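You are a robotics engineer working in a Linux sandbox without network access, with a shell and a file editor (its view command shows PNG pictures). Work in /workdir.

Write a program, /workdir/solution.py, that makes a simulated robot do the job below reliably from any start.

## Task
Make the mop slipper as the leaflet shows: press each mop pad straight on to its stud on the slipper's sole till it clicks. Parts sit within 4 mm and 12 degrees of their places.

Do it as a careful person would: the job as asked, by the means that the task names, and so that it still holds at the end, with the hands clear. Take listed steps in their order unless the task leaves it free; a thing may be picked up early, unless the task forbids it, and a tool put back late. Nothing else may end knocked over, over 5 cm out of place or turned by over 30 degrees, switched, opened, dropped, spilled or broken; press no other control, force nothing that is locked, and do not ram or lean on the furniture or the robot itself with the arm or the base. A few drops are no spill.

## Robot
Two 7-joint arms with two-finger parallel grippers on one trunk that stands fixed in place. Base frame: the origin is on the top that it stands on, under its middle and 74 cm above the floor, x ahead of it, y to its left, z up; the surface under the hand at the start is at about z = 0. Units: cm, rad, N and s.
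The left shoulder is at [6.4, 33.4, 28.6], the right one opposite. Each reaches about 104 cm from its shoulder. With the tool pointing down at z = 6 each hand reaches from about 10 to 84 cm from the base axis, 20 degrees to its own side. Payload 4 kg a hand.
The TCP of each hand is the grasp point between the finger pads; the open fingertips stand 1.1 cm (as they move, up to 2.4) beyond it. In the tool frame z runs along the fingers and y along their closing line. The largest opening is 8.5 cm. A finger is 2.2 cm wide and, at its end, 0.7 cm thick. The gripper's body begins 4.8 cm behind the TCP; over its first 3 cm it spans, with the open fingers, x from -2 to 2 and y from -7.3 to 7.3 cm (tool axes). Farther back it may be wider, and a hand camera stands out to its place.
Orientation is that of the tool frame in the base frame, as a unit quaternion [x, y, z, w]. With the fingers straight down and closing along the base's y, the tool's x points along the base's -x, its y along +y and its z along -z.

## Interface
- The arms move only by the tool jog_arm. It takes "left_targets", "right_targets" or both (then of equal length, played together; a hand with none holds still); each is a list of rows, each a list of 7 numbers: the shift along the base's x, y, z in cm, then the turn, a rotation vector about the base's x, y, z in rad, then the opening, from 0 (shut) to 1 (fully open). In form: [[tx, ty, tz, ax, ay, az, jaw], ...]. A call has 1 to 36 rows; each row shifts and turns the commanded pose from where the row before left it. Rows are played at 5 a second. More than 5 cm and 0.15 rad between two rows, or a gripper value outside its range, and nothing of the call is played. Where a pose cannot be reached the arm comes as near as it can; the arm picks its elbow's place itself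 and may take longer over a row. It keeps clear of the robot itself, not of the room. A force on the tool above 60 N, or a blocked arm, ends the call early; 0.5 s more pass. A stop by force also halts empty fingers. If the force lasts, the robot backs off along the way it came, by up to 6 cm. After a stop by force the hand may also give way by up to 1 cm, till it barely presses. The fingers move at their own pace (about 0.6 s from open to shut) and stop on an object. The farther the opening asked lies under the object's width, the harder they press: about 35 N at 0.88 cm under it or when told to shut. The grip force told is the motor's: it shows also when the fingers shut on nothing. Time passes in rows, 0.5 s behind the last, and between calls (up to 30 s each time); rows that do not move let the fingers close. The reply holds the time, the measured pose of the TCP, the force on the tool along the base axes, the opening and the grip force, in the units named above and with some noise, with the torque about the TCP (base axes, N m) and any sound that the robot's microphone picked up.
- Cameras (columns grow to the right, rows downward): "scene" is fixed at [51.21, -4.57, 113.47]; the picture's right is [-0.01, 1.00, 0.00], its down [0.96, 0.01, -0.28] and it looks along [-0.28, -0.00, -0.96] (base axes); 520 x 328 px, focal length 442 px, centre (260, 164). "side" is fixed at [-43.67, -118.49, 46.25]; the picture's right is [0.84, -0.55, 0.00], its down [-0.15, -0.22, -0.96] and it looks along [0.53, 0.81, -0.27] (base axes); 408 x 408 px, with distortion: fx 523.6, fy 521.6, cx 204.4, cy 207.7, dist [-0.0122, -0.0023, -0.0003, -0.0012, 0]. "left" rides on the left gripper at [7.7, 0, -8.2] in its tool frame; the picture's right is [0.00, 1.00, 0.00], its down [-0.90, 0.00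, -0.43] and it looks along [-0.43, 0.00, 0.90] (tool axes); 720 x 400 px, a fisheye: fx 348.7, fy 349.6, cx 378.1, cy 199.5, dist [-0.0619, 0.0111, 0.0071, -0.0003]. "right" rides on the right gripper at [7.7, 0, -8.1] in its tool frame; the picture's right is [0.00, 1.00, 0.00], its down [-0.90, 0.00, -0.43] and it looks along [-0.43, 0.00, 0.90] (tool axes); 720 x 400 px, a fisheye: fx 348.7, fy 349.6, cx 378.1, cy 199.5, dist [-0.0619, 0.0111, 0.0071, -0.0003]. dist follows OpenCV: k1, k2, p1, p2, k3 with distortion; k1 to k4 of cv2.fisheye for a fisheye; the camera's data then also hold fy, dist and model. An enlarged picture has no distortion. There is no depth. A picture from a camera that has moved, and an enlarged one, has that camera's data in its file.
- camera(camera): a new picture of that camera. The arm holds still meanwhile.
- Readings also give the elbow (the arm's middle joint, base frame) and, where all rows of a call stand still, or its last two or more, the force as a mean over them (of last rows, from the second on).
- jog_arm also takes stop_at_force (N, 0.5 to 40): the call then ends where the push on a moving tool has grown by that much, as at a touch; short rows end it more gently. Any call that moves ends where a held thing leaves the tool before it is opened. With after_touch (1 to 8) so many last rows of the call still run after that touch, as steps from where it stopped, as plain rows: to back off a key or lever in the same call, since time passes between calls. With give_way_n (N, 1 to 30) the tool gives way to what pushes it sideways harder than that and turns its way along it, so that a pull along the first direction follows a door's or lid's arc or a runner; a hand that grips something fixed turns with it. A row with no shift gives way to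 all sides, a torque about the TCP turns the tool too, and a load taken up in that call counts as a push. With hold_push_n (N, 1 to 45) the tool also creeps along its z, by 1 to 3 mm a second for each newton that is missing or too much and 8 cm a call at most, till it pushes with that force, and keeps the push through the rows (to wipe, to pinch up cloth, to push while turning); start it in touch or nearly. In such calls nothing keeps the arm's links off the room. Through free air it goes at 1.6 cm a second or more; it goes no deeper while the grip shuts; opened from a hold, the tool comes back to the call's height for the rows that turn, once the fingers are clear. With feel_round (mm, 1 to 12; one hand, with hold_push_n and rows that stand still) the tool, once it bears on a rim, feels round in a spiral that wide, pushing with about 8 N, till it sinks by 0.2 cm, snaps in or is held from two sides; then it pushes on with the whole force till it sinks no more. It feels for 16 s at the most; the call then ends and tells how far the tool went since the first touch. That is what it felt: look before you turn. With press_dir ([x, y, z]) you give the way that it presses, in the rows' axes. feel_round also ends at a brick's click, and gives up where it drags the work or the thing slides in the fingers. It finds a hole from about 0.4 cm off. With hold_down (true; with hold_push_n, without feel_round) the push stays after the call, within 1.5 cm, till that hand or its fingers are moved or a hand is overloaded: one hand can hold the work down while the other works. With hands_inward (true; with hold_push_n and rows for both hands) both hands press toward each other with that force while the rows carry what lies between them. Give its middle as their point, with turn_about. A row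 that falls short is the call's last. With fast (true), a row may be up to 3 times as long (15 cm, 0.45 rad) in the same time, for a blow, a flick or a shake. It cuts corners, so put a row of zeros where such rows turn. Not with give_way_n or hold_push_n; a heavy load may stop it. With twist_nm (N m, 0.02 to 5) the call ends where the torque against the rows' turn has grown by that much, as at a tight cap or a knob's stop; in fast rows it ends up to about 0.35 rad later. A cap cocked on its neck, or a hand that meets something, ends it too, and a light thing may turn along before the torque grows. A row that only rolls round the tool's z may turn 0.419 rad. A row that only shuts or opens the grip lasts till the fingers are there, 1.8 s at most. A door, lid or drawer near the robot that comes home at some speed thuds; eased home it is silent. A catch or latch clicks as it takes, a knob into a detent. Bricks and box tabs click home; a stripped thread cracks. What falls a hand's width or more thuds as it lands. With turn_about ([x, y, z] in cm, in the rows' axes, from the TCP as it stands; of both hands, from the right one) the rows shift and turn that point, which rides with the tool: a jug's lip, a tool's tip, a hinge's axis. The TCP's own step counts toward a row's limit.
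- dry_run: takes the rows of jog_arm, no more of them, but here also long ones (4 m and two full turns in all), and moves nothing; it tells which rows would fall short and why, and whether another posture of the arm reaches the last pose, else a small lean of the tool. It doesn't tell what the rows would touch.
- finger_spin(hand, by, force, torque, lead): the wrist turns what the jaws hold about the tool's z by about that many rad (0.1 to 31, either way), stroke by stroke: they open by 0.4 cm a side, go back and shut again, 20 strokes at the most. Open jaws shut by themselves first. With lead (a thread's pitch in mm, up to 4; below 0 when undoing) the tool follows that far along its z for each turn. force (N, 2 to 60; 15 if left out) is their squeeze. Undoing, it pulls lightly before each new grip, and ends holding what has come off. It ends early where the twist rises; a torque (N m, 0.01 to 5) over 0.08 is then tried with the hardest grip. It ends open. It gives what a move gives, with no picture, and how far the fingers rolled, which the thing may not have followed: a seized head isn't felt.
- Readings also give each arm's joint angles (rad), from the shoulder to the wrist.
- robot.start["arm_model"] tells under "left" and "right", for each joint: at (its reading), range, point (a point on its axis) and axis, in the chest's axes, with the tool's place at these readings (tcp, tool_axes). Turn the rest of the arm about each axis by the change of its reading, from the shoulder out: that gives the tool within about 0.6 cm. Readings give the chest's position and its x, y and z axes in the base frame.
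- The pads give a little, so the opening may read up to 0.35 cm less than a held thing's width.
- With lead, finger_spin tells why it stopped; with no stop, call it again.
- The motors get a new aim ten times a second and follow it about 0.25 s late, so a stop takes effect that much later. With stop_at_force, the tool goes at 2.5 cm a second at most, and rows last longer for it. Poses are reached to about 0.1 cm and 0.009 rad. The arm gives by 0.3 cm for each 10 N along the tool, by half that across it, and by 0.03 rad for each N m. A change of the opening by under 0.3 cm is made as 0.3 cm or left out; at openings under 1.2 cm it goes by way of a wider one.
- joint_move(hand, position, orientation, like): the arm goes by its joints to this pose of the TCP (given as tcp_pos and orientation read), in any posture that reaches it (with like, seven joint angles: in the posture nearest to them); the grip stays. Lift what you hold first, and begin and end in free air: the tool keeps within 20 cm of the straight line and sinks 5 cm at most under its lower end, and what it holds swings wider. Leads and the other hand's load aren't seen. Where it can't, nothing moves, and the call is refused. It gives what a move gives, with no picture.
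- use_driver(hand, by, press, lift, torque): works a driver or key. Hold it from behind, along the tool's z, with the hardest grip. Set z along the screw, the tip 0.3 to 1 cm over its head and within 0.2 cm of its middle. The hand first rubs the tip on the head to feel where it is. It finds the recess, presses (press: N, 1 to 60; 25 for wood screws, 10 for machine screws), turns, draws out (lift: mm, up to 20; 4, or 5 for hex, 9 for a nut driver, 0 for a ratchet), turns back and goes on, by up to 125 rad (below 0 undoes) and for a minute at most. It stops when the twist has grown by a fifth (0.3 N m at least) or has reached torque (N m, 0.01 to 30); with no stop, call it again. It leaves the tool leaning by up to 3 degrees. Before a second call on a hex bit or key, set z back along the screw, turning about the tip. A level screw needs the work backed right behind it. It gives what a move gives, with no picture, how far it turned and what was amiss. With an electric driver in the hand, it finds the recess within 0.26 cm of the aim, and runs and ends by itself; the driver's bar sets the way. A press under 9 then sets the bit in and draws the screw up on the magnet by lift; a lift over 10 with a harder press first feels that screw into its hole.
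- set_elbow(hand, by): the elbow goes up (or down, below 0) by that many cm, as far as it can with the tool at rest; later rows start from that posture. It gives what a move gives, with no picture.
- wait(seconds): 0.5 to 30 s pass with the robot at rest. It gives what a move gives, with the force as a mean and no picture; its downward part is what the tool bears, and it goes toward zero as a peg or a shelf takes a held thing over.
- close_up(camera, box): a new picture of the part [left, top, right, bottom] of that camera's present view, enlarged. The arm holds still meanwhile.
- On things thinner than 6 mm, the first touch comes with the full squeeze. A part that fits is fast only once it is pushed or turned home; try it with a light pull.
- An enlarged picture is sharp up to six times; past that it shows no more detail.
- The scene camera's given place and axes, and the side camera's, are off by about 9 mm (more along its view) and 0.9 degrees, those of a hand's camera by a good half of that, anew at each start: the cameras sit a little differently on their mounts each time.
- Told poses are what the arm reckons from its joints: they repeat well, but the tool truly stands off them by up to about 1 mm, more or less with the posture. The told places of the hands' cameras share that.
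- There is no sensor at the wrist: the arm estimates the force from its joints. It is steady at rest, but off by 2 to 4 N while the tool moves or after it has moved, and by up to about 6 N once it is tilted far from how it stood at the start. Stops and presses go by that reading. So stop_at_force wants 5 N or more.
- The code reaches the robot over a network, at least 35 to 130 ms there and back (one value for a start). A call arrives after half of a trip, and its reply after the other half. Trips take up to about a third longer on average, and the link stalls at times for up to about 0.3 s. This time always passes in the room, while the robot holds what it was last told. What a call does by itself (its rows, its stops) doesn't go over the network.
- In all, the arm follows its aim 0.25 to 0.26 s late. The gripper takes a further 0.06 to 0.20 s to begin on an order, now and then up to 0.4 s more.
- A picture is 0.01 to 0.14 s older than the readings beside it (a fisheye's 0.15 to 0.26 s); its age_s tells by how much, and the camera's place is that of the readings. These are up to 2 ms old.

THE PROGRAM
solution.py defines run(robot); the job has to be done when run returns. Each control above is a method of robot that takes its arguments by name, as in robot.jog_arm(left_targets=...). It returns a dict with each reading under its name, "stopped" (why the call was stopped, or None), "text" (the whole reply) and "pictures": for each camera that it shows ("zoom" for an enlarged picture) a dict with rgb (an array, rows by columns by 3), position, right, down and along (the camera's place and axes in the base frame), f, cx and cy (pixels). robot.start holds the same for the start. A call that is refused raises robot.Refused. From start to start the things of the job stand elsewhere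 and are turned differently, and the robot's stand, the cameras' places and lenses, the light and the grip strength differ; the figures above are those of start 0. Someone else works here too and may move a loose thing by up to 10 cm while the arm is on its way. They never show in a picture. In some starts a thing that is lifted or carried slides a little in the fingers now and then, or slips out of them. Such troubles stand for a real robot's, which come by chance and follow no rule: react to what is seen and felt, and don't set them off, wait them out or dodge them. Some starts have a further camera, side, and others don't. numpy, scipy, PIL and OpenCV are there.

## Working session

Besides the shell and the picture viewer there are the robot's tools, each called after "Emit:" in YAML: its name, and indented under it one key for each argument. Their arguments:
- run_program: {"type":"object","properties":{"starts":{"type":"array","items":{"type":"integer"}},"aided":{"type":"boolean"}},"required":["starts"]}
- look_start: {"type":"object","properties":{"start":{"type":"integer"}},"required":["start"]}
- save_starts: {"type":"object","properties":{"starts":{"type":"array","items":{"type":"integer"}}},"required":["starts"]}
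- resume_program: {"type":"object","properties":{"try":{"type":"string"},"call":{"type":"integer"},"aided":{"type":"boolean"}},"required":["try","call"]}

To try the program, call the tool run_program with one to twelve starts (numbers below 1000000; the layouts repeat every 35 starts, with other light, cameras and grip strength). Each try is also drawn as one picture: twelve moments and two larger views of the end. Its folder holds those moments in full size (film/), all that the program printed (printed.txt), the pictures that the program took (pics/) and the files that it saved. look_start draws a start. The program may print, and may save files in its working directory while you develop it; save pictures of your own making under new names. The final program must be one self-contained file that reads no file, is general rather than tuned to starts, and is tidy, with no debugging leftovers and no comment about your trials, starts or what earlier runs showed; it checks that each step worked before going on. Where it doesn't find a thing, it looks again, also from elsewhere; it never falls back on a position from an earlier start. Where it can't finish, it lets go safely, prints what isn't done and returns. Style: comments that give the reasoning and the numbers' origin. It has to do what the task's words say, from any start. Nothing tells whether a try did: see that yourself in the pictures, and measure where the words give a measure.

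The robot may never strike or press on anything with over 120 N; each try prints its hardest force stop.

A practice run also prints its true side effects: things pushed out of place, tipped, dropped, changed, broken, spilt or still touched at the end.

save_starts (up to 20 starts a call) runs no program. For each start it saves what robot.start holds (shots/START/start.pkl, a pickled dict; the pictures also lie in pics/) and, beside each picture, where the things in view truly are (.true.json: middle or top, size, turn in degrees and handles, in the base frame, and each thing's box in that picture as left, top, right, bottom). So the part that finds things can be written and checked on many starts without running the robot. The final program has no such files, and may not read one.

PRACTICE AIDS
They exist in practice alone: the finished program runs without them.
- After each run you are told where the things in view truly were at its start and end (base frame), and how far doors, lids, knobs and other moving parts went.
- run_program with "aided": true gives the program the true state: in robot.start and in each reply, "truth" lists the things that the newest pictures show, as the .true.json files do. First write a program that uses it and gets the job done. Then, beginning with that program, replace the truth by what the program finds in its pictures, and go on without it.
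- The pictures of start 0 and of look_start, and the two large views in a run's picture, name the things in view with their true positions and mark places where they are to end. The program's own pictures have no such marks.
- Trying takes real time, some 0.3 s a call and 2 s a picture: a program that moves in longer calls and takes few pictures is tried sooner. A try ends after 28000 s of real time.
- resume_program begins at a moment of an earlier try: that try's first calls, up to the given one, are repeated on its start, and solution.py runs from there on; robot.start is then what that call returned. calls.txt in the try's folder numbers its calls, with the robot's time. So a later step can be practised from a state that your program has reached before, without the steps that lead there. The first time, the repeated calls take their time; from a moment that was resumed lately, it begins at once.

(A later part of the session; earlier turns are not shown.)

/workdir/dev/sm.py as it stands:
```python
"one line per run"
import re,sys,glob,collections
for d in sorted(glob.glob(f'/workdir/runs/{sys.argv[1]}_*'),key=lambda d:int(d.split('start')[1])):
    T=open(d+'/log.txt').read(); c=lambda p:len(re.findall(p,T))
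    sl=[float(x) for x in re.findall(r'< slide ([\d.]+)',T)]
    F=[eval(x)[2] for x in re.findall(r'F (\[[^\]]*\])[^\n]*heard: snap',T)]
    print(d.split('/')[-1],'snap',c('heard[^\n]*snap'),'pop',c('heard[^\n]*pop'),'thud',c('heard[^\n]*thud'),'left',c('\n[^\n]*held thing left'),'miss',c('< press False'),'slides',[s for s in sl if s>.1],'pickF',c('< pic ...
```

Emit:
run_program:
  starts: [3,8,9,11,12,13,14,17]
  aided: true

```text
start 3: the program crashed; ended at 11 s after 6 calls; force stops 0; side effects: none; picture: runs/016_start3/film.png
truly, at the start (base frame, cm): teal heel mop pad middle [43.8, 17.8, 1.3], turned 153.0 degrees; red long mop pad middle [18.5, 47.1, 1.3], turned -45.0 degrees; teal square mop pad middle [39.6, -13.7, 1.3], turned 136.0 degrees; red square mop pad middle [28.1, 41.2, 1.3], turned 109.0 degrees; red square mop pad middle [15.1, -22.4, 1.3], turned 0.0 degrees; teal square mop pad middle [36.7, 46.9, 1.3], turned -100.0 degrees; teal square mop pad middle [29.7, -14.5, 1.3], turned -7.0 degrees; red square mop pad middle [35.6, -42.3, 1.3], turned -90.0 degrees; red toe mop pad middle [44.3, 0.5, 1.3], turned 53.0 degrees; studded slipper middle [31.4, 7.1, 4.9], turned -92.0 degrees; leaflet middle [61.5, 4.9, 13.3], turned -92.0 degrees
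truly, at the end (base frame, cm): teal heel mop pad middle [43.8, 17.8, 1.3], turned 153.0 degrees; red long mop pad middle [18.5, 47.1, 1.3], turned -45.0 degrees; teal square mop pad middle [39.6, -13.7, 1.3], turned 136.0 degrees; red square mop pad middle [28.1, 41.2, 1.3], turned 109.0 degrees; red square mop pad middle [15.1, -22.4, 1.3], turned 0.0 degrees; teal square mop pad middle [36.7, 46.9, 1.3], turned -100.0 degrees; teal square mop pad middle [29.7, -14.5, 1.3], turned -7.0 degrees; red square mop pad middle [35.6, -42.3, 1.3], turned -90.0 degrees; red toe mop pad middle [44.3, 0.5, 1.3], turned 53.0 degrees
Traceback (most recent call last):
  File "solution.py", line 1360, in run
    try: _run(_Robot(robot))
         ~~~~^^^^^^^^^^^^^^^
  File "solution.py", line 1303, in run
    job.do()
    ~~~~~~^^
  File "solution.py", line 1293, in do
    self.note_pads(first_view)
    ~~~~~~~~~~~~~~^^^^^^^^^^^^
  File "solution.py", line 1327, in g
    try: r=f(*a,**k)
           ~^^^^^^^^
  File "solution.py", line 1028, in note_pads
    pad, misfit = blob.identify()
                  ~~~~~~~~~~~~~^^
  File "solution.py", line 656, in identify
    pose, misfit = self.fit(kind, min(tries, key=lambda t: t[0])[1])
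                   ~~~~~~~~^^^^^^^^^^^^^^^^^^^^^^^^^^^^^^^^^^^^^^^^^
  File "solution.py", line 1341, in _fit2
    r=_fit(s,kind,pose,hs)
TypeError: Blob.fit() takes 3 positional arguments but 4 were given

start 8: the program crashed; ended at 12 s after 6 calls; force stops 0; side effects: none; picture: runs/016_start8/film.png
truly, at the start (base frame, cm): teal heel mop pad middle [44.2, 37.9, 1.3], turned 117.0 degrees; red long mop pad middle [42.4, 55.9, 1.3], turned -31.0 degrees; teal square mop pad middle [34.5, -20.4, 1.3], turned 29.0 degrees; red square mop pad middle [21.9, 55.5, 1.3], turned 162.0 degrees; red square mop pad middle [22.9, -17.2, 1.3], turned -169.0 degrees; teal square mop pad middle [35.0, 39.6, 1.3], turned 128.0 degrees; teal square mop pad middle [39.5, -8.7, 1.3], turned -45.0 degrees; red square mop pad middle [28.9, -6.8, 1.3], turned 53.0 degrees; red toe mop pad middle [45.6, 16.1, 1.3], turned 34.0 degrees; studded slipper middle [32.1, 17.6, 4.9], turned -90.0 degrees; leaflet middle [63.3, 11.5, 13.3], turned -93.0 degrees
truly, at the end (base frame, cm): teal heel mop pad middle [44.2, 37.9, 1.3], turned 117.0 degrees; red long mop pad middle [42.4, 55.9, 1.3], turned -31.0 degrees; teal square mop pad middle [34.5, -20.4, 1.3], turned 29.0 degrees; red square mop pad middle [21.9, 55.5, 1.3], turned 162.0 degrees; red square mop pad middle [22.9, -17.2, 1.3], turned -169.0 degrees; teal square mop pad middle [35.0, 39.6, 1.3], turned 128.0 degrees; teal square mop pad middle [39.5, -8.7, 1.3], turned -45.0 degrees; red square mop pad middle [28.9, -6.8, 1.3], turned 53.0 degrees; red toe mop pad middle [45.6, 16.1, 1.3], turned 34.0 degrees
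Traceback (most recent call last):
  File "solution.py", line 1360, in run
    try: _run(_Robot(robot))
         ~~~~^^^^^^^^^^^^^^^
  File "solution.py", line 1303, in run
    job.do()
    ~~~~~~^^
  File "solution.py", line 1293, in do
    self.note_pads(first_view)
    ~~~~~~~~~~~~~~^^^^^^^^^^^^
  File "solution.py", line 1327, in g
    try: r=f(*a,**k)
           ~^^^^^^^^
  File "solution.py", line 1028, in note_pads
    pad, misfit = blob.identify()
                  ~~~~~~~~~~~~~^^
  File "solution.py", line 656, in identify
    pose, misfit = self.fit(kind, min(tries, key=lambda t: t[0])[1])
                   ~~~~~~~~^^^^^^^^^^^^^^^^^^^^^^^^^^^^^^^^^^^^^^^^^
  File "solution.py", line 1341, in _fit2
    r=_fit(s,kind,pose,hs)
TypeError: Blob.fit() takes 3 positional arguments but 4 were given

start 9: the program crashed; ended at 12 s after 6 calls; force stops 0; side effects: none; picture: runs/016_start9/film.png
truly, at the start (base frame, cm): teal heel mop pad middle [76.6, -10.5, 1.3], turned -11.0 degrees; red long mop pad middle [100.6, -3.2, 1.3], turned 79.0 degrees; teal square mop pad middle [18.3, 15.5, 1.3], turned 2.0 degrees; red square mop pad middle [62.3, -14.9, 1.3], turned 134.0 degrees; red square mop pad middle [48.6, 21.3, 1.3], turned 53.0 degrees; teal square mop pad middle [71.9, 12.3, 1.3], turned -38.0 degrees; teal square mop pad middle [9.5, 8.9, 1.3], turned 20.0 degrees; red square mop pad middle [18.9, -4.9, 1.3], turned -92.0 degrees; red toe mop pad middle [38.8, -12.6, 1.3], turned -48.0 degrees; studded slipper middle [52.9, 1.0, 4.9], turned 179.0 degrees; leaflet middle [58.2, -29.4, 13.3], turned 179.0 degrees
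truly, at the end (base frame, cm): teal heel mop pad middle [76.6, -10.5, 1.3], turned -11.0 degrees; red long mop pad middle [100.6, -3.2, 1.3], turned 79.0 degrees; teal square mop pad middle [18.3, 15.5, 1.3], turned 2.0 degrees; red square mop pad middle [62.3, -14.9, 1.3], turned 134.0 degrees; red square mop pad middle [48.6, 21.3, 1.3], turned 53.0 degrees; teal square mop pad middle [71.9, 12.3, 1.3], turned -38.0 degrees; teal square mop pad middle [9.5, 8.9, 1.3], turned 20.0 degrees; red square mop pad middle [18.9, -4.9, 1.3], turned -92.0 degrees; red toe mop pad middle [38.8, -12.6, 1.3], turned -48.0 degrees
Traceback (most recent call last):
  File "solution.py", line 1360, in run
    try: _run(_Robot(robot))
         ~~~~^^^^^^^^^^^^^^^
  File "solution.py", line 1303, in run
    job.do()
    ~~~~~~^^
  File "solution.py", line 1293, in do
    self.note_pads(first_view)
    ~~~~~~~~~~~~~~^^^^^^^^^^^^
  File "solution.py", line 1327, in g
    try: r=f(*a,**k)
           ~^^^^^^^^
  File "solution.py", line 1028, in note_pads
    pad, misfit = blob.identify()
                  ~~~~~~~~~~~~~^^
  File "solution.py", line 656, in identify
    pose, misfit = self.fit(kind, min(tries, key=lambda t: t[0])[1])
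                   ~~~~~~~~^^^^^^^^^^^^^^^^^^^^^^^^^^^^^^^^^^^^^^^^^
  File "solution.py", line 1341, in _fit2
    r=_fit(s,kind,pose,hs)
TypeError: Blob.fit() takes 3 positional arguments but 4 were given

start 11: the program crashed; ended at 11 s after 6 calls; force stops 0; side effects: none; picture: runs/016_start11/film.png
truly, at the start (base frame, cm): teal heel mop pad middle [37.4, 37.7, 1.3], turned -148.0 degrees; red long mop pad middle [39.7, 25.5, 1.3], turned -66.0 degrees; teal square mop pad middle [42.3, -19.0, 1.3], turned -119.0 degrees; red square mop pad middle [18.1, 20.0, 1.3], turned 114.0 degrees; red square mop pad middle [19.3, -32.5, 1.3], turned -118.0 degrees; teal square mop pad middle [13.0, 7.9, 1.3], turned 20.0 degrees; teal square mop pad middle [42.1, -11.4, 1.3], turned -155.0 degrees; red square mop pad middle [40.9, -45.4, 1.3], turned -14.0 degrees; red toe mop pad middle [16.4, -6.6, 1.3], turned 14.0 degrees; studded slipper middle [30.4, 1.6, 4.9], turned -87.0 degrees; leaflet middle [61.8, 5.6, 13.3], turned -87.0 degrees
truly, at the end (base frame, cm): teal heel mop pad middle [37.4, 37.7, 1.3], turned -148.0 degrees; red long mop pad middle [39.7, 25.5, 1.3], turned -66.0 degrees; teal square mop pad middle [42.3, -19.0, 1.3], turned -119.0 degrees; red square mop pad middle [18.1, 20.0, 1.3], turned 114.0 degrees; red square mop pad middle [19.3, -32.5, 1.3], turned -118.0 degrees; teal square mop pad middle [13.0, 7.9, 1.3], turned 20.0 degrees; teal square mop pad middle [42.1, -11.4, 1.3], turned -155.0 degrees; red square mop pad middle [40.9, -45.4, 1.3], turned -14.0 degrees; red toe mop pad middle [16.4, -6.6, 1.3], turned 14.0 degrees
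Traceback (most recent call last):
  File "solution.py", line 1360, in run
    try: _run(_Robot(robot))
         ~~~~^^^^^^^^^^^^^^^
  File "solution.py", line 1303, in run
    job.do()
    ~~~~~~^^
  File "solution.py", line 1293, in do
    self.note_pads(first_view)
    ~~~~~~~~~~~~~~^^^^^^^^^^^^
  File "solution.py", line 1327, in g
    try: r=f(*a,**k)
           ~^^^^^^^^
  File "solution.py", line 1028, in note_pads
    pad, misfit = blob.identify()
                  ~~~~~~~~~~~~~^^
  File "solution.py", line 656, in identify
    pose, misfit = self.fit(kind, min(tries, key=lambda t: t[0])[1])
                   ~~~~~~~~^^^^^^^^^^^^^^^^^^^^^^^^^^^^^^^^^^^^^^^^^
  File "solution.py", line 1341, in _fit2
    r=_fit(s,kind,pose,hs)
TypeError: Blob.fit() takes 3 positional arguments but 4 were given

start 12: the program crashed; ended at 11 s after 6 calls; force stops 0; side effects: none; picture: runs/016_start12/film.png
truly, at the start (base frame, cm): teal heel mop pad middle [40.1, 41.3, 1.3], turned 110.0 degrees; red long mop pad middle [30.6, 50.6, 1.3], turned -159.0 degrees; teal square mop pad middle [25.4, -18.9, 1.3], turned -140.0 degrees; red square mop pad middle [44.7, 12.1, 1.3], turned -147.0 degrees; red square mop pad middle [41.0, -27.6, 1.3], turned 145.0 degrees; teal square mop pad middle [38.5, 31.5, 1.3], turned -17.0 degrees; teal square mop pad middle [32.2, -34.3, 1.3], turned -167.0 degrees; red square mop pad middle [11.7, -25.9, 1.3], turned -176.0 degrees; red toe mop pad middle [53.3, -23.1, 1.3], turned 64.0 degrees; leaflet middle [64.3, 7.8, 13.3], turned -91.0 degrees; studded slipper middle [32.5, 3.6, 4.9], turned -92.0 degrees
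truly, at the end (base frame, cm): teal heel mop pad middle [40.1, 41.3, 1.3], turned 110.0 degrees; red long mop pad middle [30.6, 50.6, 1.3], turned -159.0 degrees; teal square mop pad middle [25.4, -18.9, 1.3], turned -140.0 degrees; red square mop pad middle [44.7, 12.1, 1.3], turned -147.0 degrees; red square mop pad middle [41.0, -27.6, 1.3], turned 145.0 degrees; teal square mop pad middle [38.5, 31.5, 1.3], turned -17.0 degrees; teal square mop pad middle [32.2, -34.3, 1.3], turned -167.0 degrees; red square mop pad middle [11.7, -25.9, 1.3], turned -176.0 degrees; red toe mop pad middle [53.3, -23.1, 1.3], turned 64.0 degrees
Traceback (most recent call last):
  File "solution.py", line 1360, in run
    try: _run(_Robot(robot))
         ~~~~^^^^^^^^^^^^^^^
  File "solution.py", line 1303, in run
    job.do()
    ~~~~~~^^
  File "solution.py", line 1293, in do
    self.note_pads(first_view)
    ~~~~~~~~~~~~~~^^^^^^^^^^^^
  File "solution.py", line 1327, in g
    try: r=f(*a,**k)
           ~^^^^^^^^
  File "solution.py", line 1028, in note_pads
    pad, misfit = blob.identify()
                  ~~~~~~~~~~~~~^^
  File "solution.py", line 656, in identify
    pose, misfit = self.fit(kind, min(tries, key=lambda t: t[0])[1])
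                   ~~~~~~~~^^^^^^^^^^^^^^^^^^^^^^^^^^^^^^^^^^^^^^^^^
  File "solution.py", line 1341, in _fit2
    r=_fit(s,kind,pose,hs)
TypeError: Blob.fit() takes 3 positional arguments but 4 were given

start 13: the program crashed; ended at 11 s after 6 calls; force stops 0; side effects: none; picture: runs/016_start13/film.png
truly, at the start (base frame, cm): teal heel mop pad middle [21.0, -16.4, 1.3], turned 40.0 degrees; red long mop pad middle [5.9, 10.6, 1.3], turned 14.0 degrees; teal square mop pad middle [68.4, 16.8, 1.3], turned -20.0 degrees; red square mop pad middle [-9.5, 4.0, 1.3], turned 137.0 degrees; red square mop pad middle [79.8, -6.8, 1.3], turned -121.0 degrees; teal square mop pad middle [38.0, 14.7, 1.3], turned -169.0 degrees; teal square mop pad middle [52.2, -11.4, 1.3], turned 148.0 degrees; red square mop pad middle [72.2, 4.3, 1.3], turned -148.0 degrees; red toe mop pad middle [39.6, -10.1, 1.3], turned 105.0 degrees; studded slipper middle [41.3, 2.0, 4.9], turned 4.0 degrees; leaflet middle [52.9, 31.9, 13.3], turned 4.0 degrees
truly, at the end (base frame, cm): teal heel mop pad middle [21.0, -16.4, 1.3], turned 40.0 degrees; red long mop pad middle [5.9, 10.6, 1.3], turned 14.0 degrees; teal square mop pad middle [68.4, 16.8, 1.3], turned -20.0 degrees; red square mop pad middle [-9.5, 4.0, 1.3], turned 137.0 degrees; red square mop pad middle [79.8, -6.8, 1.3], turned -121.0 degrees; teal square mop pad middle [38.0, 14.7, 1.3], turned -169.0 degrees; teal square mop pad middle [52.2, -11.4, 1.3], turned 148.0 degrees; red square mop pad middle [72.2, 4.3, 1.3], turned -148.0 degrees; red toe mop pad middle [39.6, -10.1, 1.3], turned 105.0 degrees
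Traceback (most recent call last):
  File "solution.py", line 1360, in run
    try: _run(_Robot(robot))
         ~~~~^^^^^^^^^^^^^^^
  File "solution.py", line 1303, in run
    job.do()
    ~~~~~~^^
  File "solution.py", line 1293, in do
    self.note_pads(first_view)
    ~~~~~~~~~~~~~~^^^^^^^^^^^^
  File "solution.py", line 1327, in g
    try: r=f(*a,**k)
           ~^^^^^^^^
  File "solution.py", line 1028, in note_pads
    pad, misfit = blob.identify()
                  ~~~~~~~~~~~~~^^
  File "solution.py", line 656, in identify
    pose, misfit = self.fit(kind, min(tries, key=lambda t: t[0])[1])
                   ~~~~~~~~^^^^^^^^^^^^^^^^^^^^^^^^^^^^^^^^^^^^^^^^^
  File "solution.py", line 1341, in _fit2
    r=_fit(s,kind,pose,hs)
TypeError: Blob.fit() takes 3 positional arguments but 4 were given

start 14: the program crashed; ended at 12 s after 6 calls; force stops 0; side effects: none; picture: runs/016_start14/film.png
truly, at the start (base frame, cm): teal heel mop pad middle [23.9, 37.0, 1.3], turned -166.0 degrees; red long mop pad middle [5.6, 18.6, 1.3], turned 129.0 degrees; teal square mop pad middle [20.0, -29.0, 1.3], turned -155.0 degrees; red square mop pad middle [27.9, 24.0, 1.3], turned -20.0 degrees; red square mop pad middle [28.6, -40.6, 1.3], turned 18.0 degrees; teal square mop pad middle [9.2, -2.9, 1.3], turned 106.0 degrees; teal square mop pad middle [28.8, -27.4, 1.3], turned 94.0 degrees; red square mop pad middle [45.3, -39.4, 1.3], turned 175.0 degrees; red toe mop pad middle [37.3, -10.3, 1.3], turned 178.0 degrees; leaflet middle [52.1, 0.3, 13.3], turned -87.0 degrees; studded slipper middle [25.6, -3.7, 4.9], turned -87.0 degrees; grey denim patch middle [43.3, -67.6, 1.9], turned -106.0 degrees; dark denim patch middle [32.3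, -68.0, 1.9], turned -65.0 degrees
truly, at the end (base frame, cm): teal heel mop pad middle [23.9, 37.0, 1.3], turned -166.0 degrees; red long mop pad middle [5.6, 18.6, 1.3], turned 129.0 degrees; teal square mop pad middle [20.0, -29.0, 1.3], turned -155.0 degrees; red square mop pad middle [27.9, 24.0, 1.3], turned -20.0 degrees; red square mop pad middle [28.6, -40.6, 1.3], turned 18.0 degrees; teal square mop pad middle [9.2, -2.9, 1.3], turned 106.0 degrees; teal square mop pad middle [28.8, -27.4, 1.3], turned 94.0 degrees; red square mop pad middle [45.3, -39.4, 1.3], turned 175.0 degrees; red toe mop pad middle [37.3, -10.3, 1.3], turned 178.0 degrees
Traceback (most recent call last):
  File "solution.py", line 1360, in run
    try: _run(_Robot(robot))
         ~~~~^^^^^^^^^^^^^^^
  File "solution.py", line 1303, in run
    job.do()
    ~~~~~~^^
  File "solution.py", line 1293, in do
    self.note_pads(first_view)
    ~~~~~~~~~~~~~~^^^^^^^^^^^^
  File "solution.py", line 1327, in g
    try: r=f(*a,**k)
           ~^^^^^^^^
  File "solution.py", line 1028, in note_pads
    pad, misfit = blob.identify()
                  ~~~~~~~~~~~~~^^
  File "solution.py", line 656, in identify
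    pose, misfit = self.fit(kind, min(tries, key=lambda t: t[0])[1])
                   ~~~~~~~~^^^^^^^^^^^^^^^^^^^^^^^^^^^^^^^^^^^^^^^^^
  File "solution.py", line 1341, in _fit2
    r=_fit(s,kind,pose,hs)
TypeError: Blob.fit() takes 3 positional arguments but 4 were given

start 17: the program crashed; ended at 10 s after 6 calls; force stops 0; side effects: none; picture: runs/016_start17/film.png
truly, at the start (base frame, cm): teal heel mop pad middle [19.4, 67.9, 1.3], turned -116.0 degrees; red long mop pad middle [48.8, 91.6, 1.3], turned -116.0 degrees; teal square mop pad middle [40.2, 15.4, 1.3], turned -14.0 degrees; red square mop pad middle [20.0, 41.6, 1.3], turned -82.0 degrees; red square mop pad middle [33.3, 19.6, 1.3], turned -177.0 degrees; teal square mop pad middle [28.6, 67.6, 1.3], turned -129.0 degrees; teal square mop pad middle [18.8, 16.1, 1.3], turned -1.0 degrees; red square mop pad middle [27.0, 1.6, 1.3], turned 162.0 degrees; red toe mop pad middle [42.6, 1.1, 1.3], turned -44.0 degrees; studded slipper middle [34.8, 45.9, 4.9], turned -96.0 degrees; leaflet middle [59.8, 54.3, 13.3], turned -79.0 degrees; dark denim patch middle [30.7, -18.6, 1.9], turned -74.0 degrees; grey denim patch middle [41.6, -20.0, 1.9], turned -116.0 degrees
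truly, at the end (base frame, cm): teal heel mop pad middle [19.4, 67.9, 1.3], turned -116.0 degrees; red long mop pad middle [48.8, 91.6, 1.3], turned -116.0 degrees; teal square mop pad middle [40.2, 15.4, 1.3], turned -14.0 degrees; red square mop pad middle [20.0, 41.6, 1.3], turned -82.0 degrees; red square mop pad middle [33.3, 19.6, 1.3], turned -177.0 degrees; teal square mop pad middle [28.6, 67.6, 1.3], turned -129.0 degrees; teal square mop pad middle [18.8, 16.1, 1.3], turned -1.0 degrees; red square mop pad middle [27.0, 1.6, 1.3], turned 162.0 degrees; red toe mop pad middle [42.6, 1.1, 1.3], turned -44.0 degrees
Traceback (most recent call last):
  File "solution.py", line 1360, in run
    try: _run(_Robot(robot))
         ~~~~^^^^^^^^^^^^^^^
  File "solution.py", line 1303, in run
    job.do()
    ~~~~~~^^
  File "solution.py", line 1293, in do
    self.note_pads(first_view)
    ~~~~~~~~~~~~~~^^^^^^^^^^^^
  File "solution.py", line 1327, in g
    try: r=f(*a,**k)
           ~^^^^^^^^
  File "solution.py", line 1028, in note_pads
    pad, misfit = blob.identify()
                  ~~~~~~~~~~~~~^^
  File "solution.py", line 656, in identify
    pose, misfit = self.fit(kind, min(tries, key=lambda t: t[0])[1])
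                   ~~~~~~~~^^^^^^^^^^^^^^^^^^^^^^^^^^^^^^^^^^^^^^^^^
  File "solution.py", line 1341, in _fit2
    r=_fit(s,kind,pose,hs)
TypeError: Blob.fit() takes 3 positional arguments but 4 were given
```

```bash
cd /workdir; python3 dev/sm.py 016
```

```text
016_start3 snap 0 pop 0 thud 0 left 0 miss 0 slides [] pickF 0 unmeasured 0 setdown 0 search 0 refused 0 nostud 0 Fmax 0 after [] Traceback (most recent call last):
  File "<frozen runpy>", line 203, in _run_mo
016_start8 snap 0 pop 0 thud 0 left 0 miss 0 slides [] pickF 0 unmeasured 0 setdown 0 search 0 refused 0 nostud 0 Fmax 0 after [] Traceback (most recent call last):
  File "<frozen runpy>", line 203, in _run_mo
016_start9 snap 0 pop 0 thud 0 left 0 miss 0 slides [] pickF 0 unmeasured 0 setdown 0 search 0 refused 0 nostud 0 Fmax 0 after [] Traceback (most recent call last):
  File "<frozen runpy>", line 203, in _run_mo
016_start11 snap 0 pop 0 thud 0 left 0 miss 0 slides [] pickF 0 unmeasured 0 setdown 0 search 0 refused 0 nostud 0 Fmax 0 after [] Traceback (most recent call last):
  File "<frozen runpy>", line 203, in _run_mo
016_start12 snap 0 pop 0 thud 0 left 0 miss 0 slides [] pickF 0 unmeasured 0 setdown 0 search 0 refused 0 nostud 0 Fmax 0 after [] Traceback (most recent call last):
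  File "<frozen runpy>", line 203, in _run_mo
016_start13 snap 0 pop 0 thud 0 left 0 miss 0 slides [] pickF 0 unmeasured 0 setdown 0 search 0 refused 0 nostud 0 Fmax 0 after [] Traceback (most recent call last):
  File "<frozen runpy>", line 203, in _run_mo
016_start14 snap 0 pop 0 thud 0 left 0 miss 0 slides [] pickF 0 unmeasured 0 setdown 0 search 0 refused 0 nostud 0 Fmax 0 after [] Traceback (most recent call last):
  File "<frozen runpy>", line 203, in _run_mo
016_start17 snap 0 pop 0 thud 0 left 0 miss 0 slides [] pickF 0 unmeasured 0 setdown 0 search 0 refused 0 nostud 0 Fmax 0 after [] Traceback (most recent call last):
  File "<frozen runpy>", line 203, in _run_mo
```

```bash
cd /workdir/dev; wc -l src/*.py z_debug.py src/z_debug.py 2>/dev/null; cat build.sh; cat ed.py; cat src/a_head.py src/b_kit.py
```

```text
    9 src/a_head.py
   64 src/b_kit.py
  127 src/c_kin.py
  206 src/d_room.py
  295 src/e_vision.py
  132 src/f_hand.py
  472 src/g_job.py
   56 z_debug.py
 1361 total
#!/bin/bash
cd /workdir/dev; cat src/[a-g]_*.py $1 > ../solution.py; python3 -c "import ast;ast.parse(open('../solution.py').read())"; wc -l ../solution.py
def sub(f,old,new):
    p='/workdir/dev/'+f; s=open(p).read(); assert s.count(old)==1,(f,s.count(old),old[:60]); open(p,'w').write(s.replace(old,new))
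def between(f,a,b,new):
    p='/workdir/dev/'+f; s=open(p).read(); assert s.count(a)==1,(f,s.count(a),a); i=s.index(a); j=s.index(b,i+1) if b else len(s); open(p,'w').write(s[:i]+new+s[j:])
import itertools
from dataclasses import dataclass

import cv2
import numpy as np
from scipy.optimize import least_squares
from scipy.spatial import ConvexHull
from scipy.spatial.distance import cdist
from scipy.spatial.transform import Rotation


# -------------------------------------------------------------------- the kit
# Sizes are in cm, measured on rectified close-ups of the parts. The slipper's frame has its
# origin in the middle of the sole and x toward the toe; a pad's frame has its origin in the
# socket and lies like the slipper's once the pad is seated.
SOLE_Z, STUD_Z, PIN_Z = 8.2, 8.3, 8.6       # heights over the table, slipper in its cradle
STUD_RADIUS = 0.65
PAD_HEIGHT, PLATE_HEIGHT = 2.6, 0.5
CORE_INSET = 0.4                            # the firm core under the tufts is narrower than the plate
TUFT_INSET = 0.35                           # and so are the tufts' tips


@dataclass
class Shape:
    outline: np.ndarray     # corners of the plate, anticlockwise
    symmetry: int           # how many turns about the socket look the same
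    grip: tuple             # the point between the fingers: on the line through a round pad's tip

    def width(self, direction):
        """The core's width along a direction in the pad's frame."""
        return np.ptp(self.outline @ (np.cos(direction), np.sin(direction))) - 2 * CORE_INSET


def rounded_plate(half_x, half_y, radius=0.4):
    middles = np.array([(1, 1), (-1, 1), (-1, -1), (1, -1)]) * (half_x - radius, half_y - radius)
    angles = np.radians(np.add.outer((0, 90, 180, 270), (0, 30, 60, 90)))
    return (middles[:, None] + radius * np.dstack([np.cos(angles), np.sin(angles)])).reshape(-1, 2)


SHAPES = {
    "square": Shape(rounded_plate(2, 2), 4, (0, 0)),
    "long": Shape(rounded_plate(2, 4.15), 2, (0, 0)),
    "heel": Shape(np.array([(2, -4.13), (2, 4.13), (.16, 3.84), (-1.21, 3.0), (-2.08, 1.63), (-2.4, 0),
                            (-2.08, -1.63), (-1.21, -3.0), (.16, -3.84)]), 1, (-0.2, 0)),
    "toe": Shape(np.array([(-1.58, -4.85), (.18, -3.84), (1.5, -2.6), (2.43, -1.18), (2.81, .41),
                           (2.44, 1.94), (1.51, 3.31), (.2, 4.33), (-1.58, 4.87)]), 1, (0.61, 0.2)),
}


@dataclass
class Slot:
    colour: str
    kind: str
    stud: tuple

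    def __str__(self):
        return f"the {self.colour} {self.kind} pad for the stud at {self.stud}"


# The leaflet's steps in their order, from heel to toe; the squares make a chequerboard.
SLOTS = [Slot("teal", "heel", (-11.2, 0)), Slot("red", "long", (-6.75, 0)),
         Slot("teal", "square", (-2.25, 2.25)), Slot("red", "square", (-2.25, -2.25)),
         Slot("red", "square", (2.25, 2.25)), Slot("teal", "square", (2.25, -2.25)),
         Slot("teal", "square", (6.75, 2.25)), Slot("red", "square", (6.75, -2.25)),
         Slot("red", "toe", (10.8, 0.49))]
STUDS = np.array([(*slot.stud, STUD_Z) for slot in SLOTS])

# Heel half, toe half, end posts, side posts and base plate of slipper and cradle, each as
# middle along x, half length, half width, top and corner radius.
SLIPPER_BOXES = [(-5, 8.7, 4.5, PIN_Z, 4.0), (5.5, 8.3, 5.7, PIN_Z, 5.0), (0.3, 15.6, 1.3, SOLE_Z, 0.2),
                 (-6.7, 1.2, 5.5, SOLE_Z, 0.2), (0, 17.2, 5.7, 1.0, 0.1)]
# The leaflet leans back on a stand. Its frame has the origin in the middle of its lower edge.
LEAFLET_WIDTH, LEAFLET_DEPTH, LEAFLET_TOP, LEAFLET_LEAN = 42.0, 19.3, 26.5, np.radians(29.5)
```

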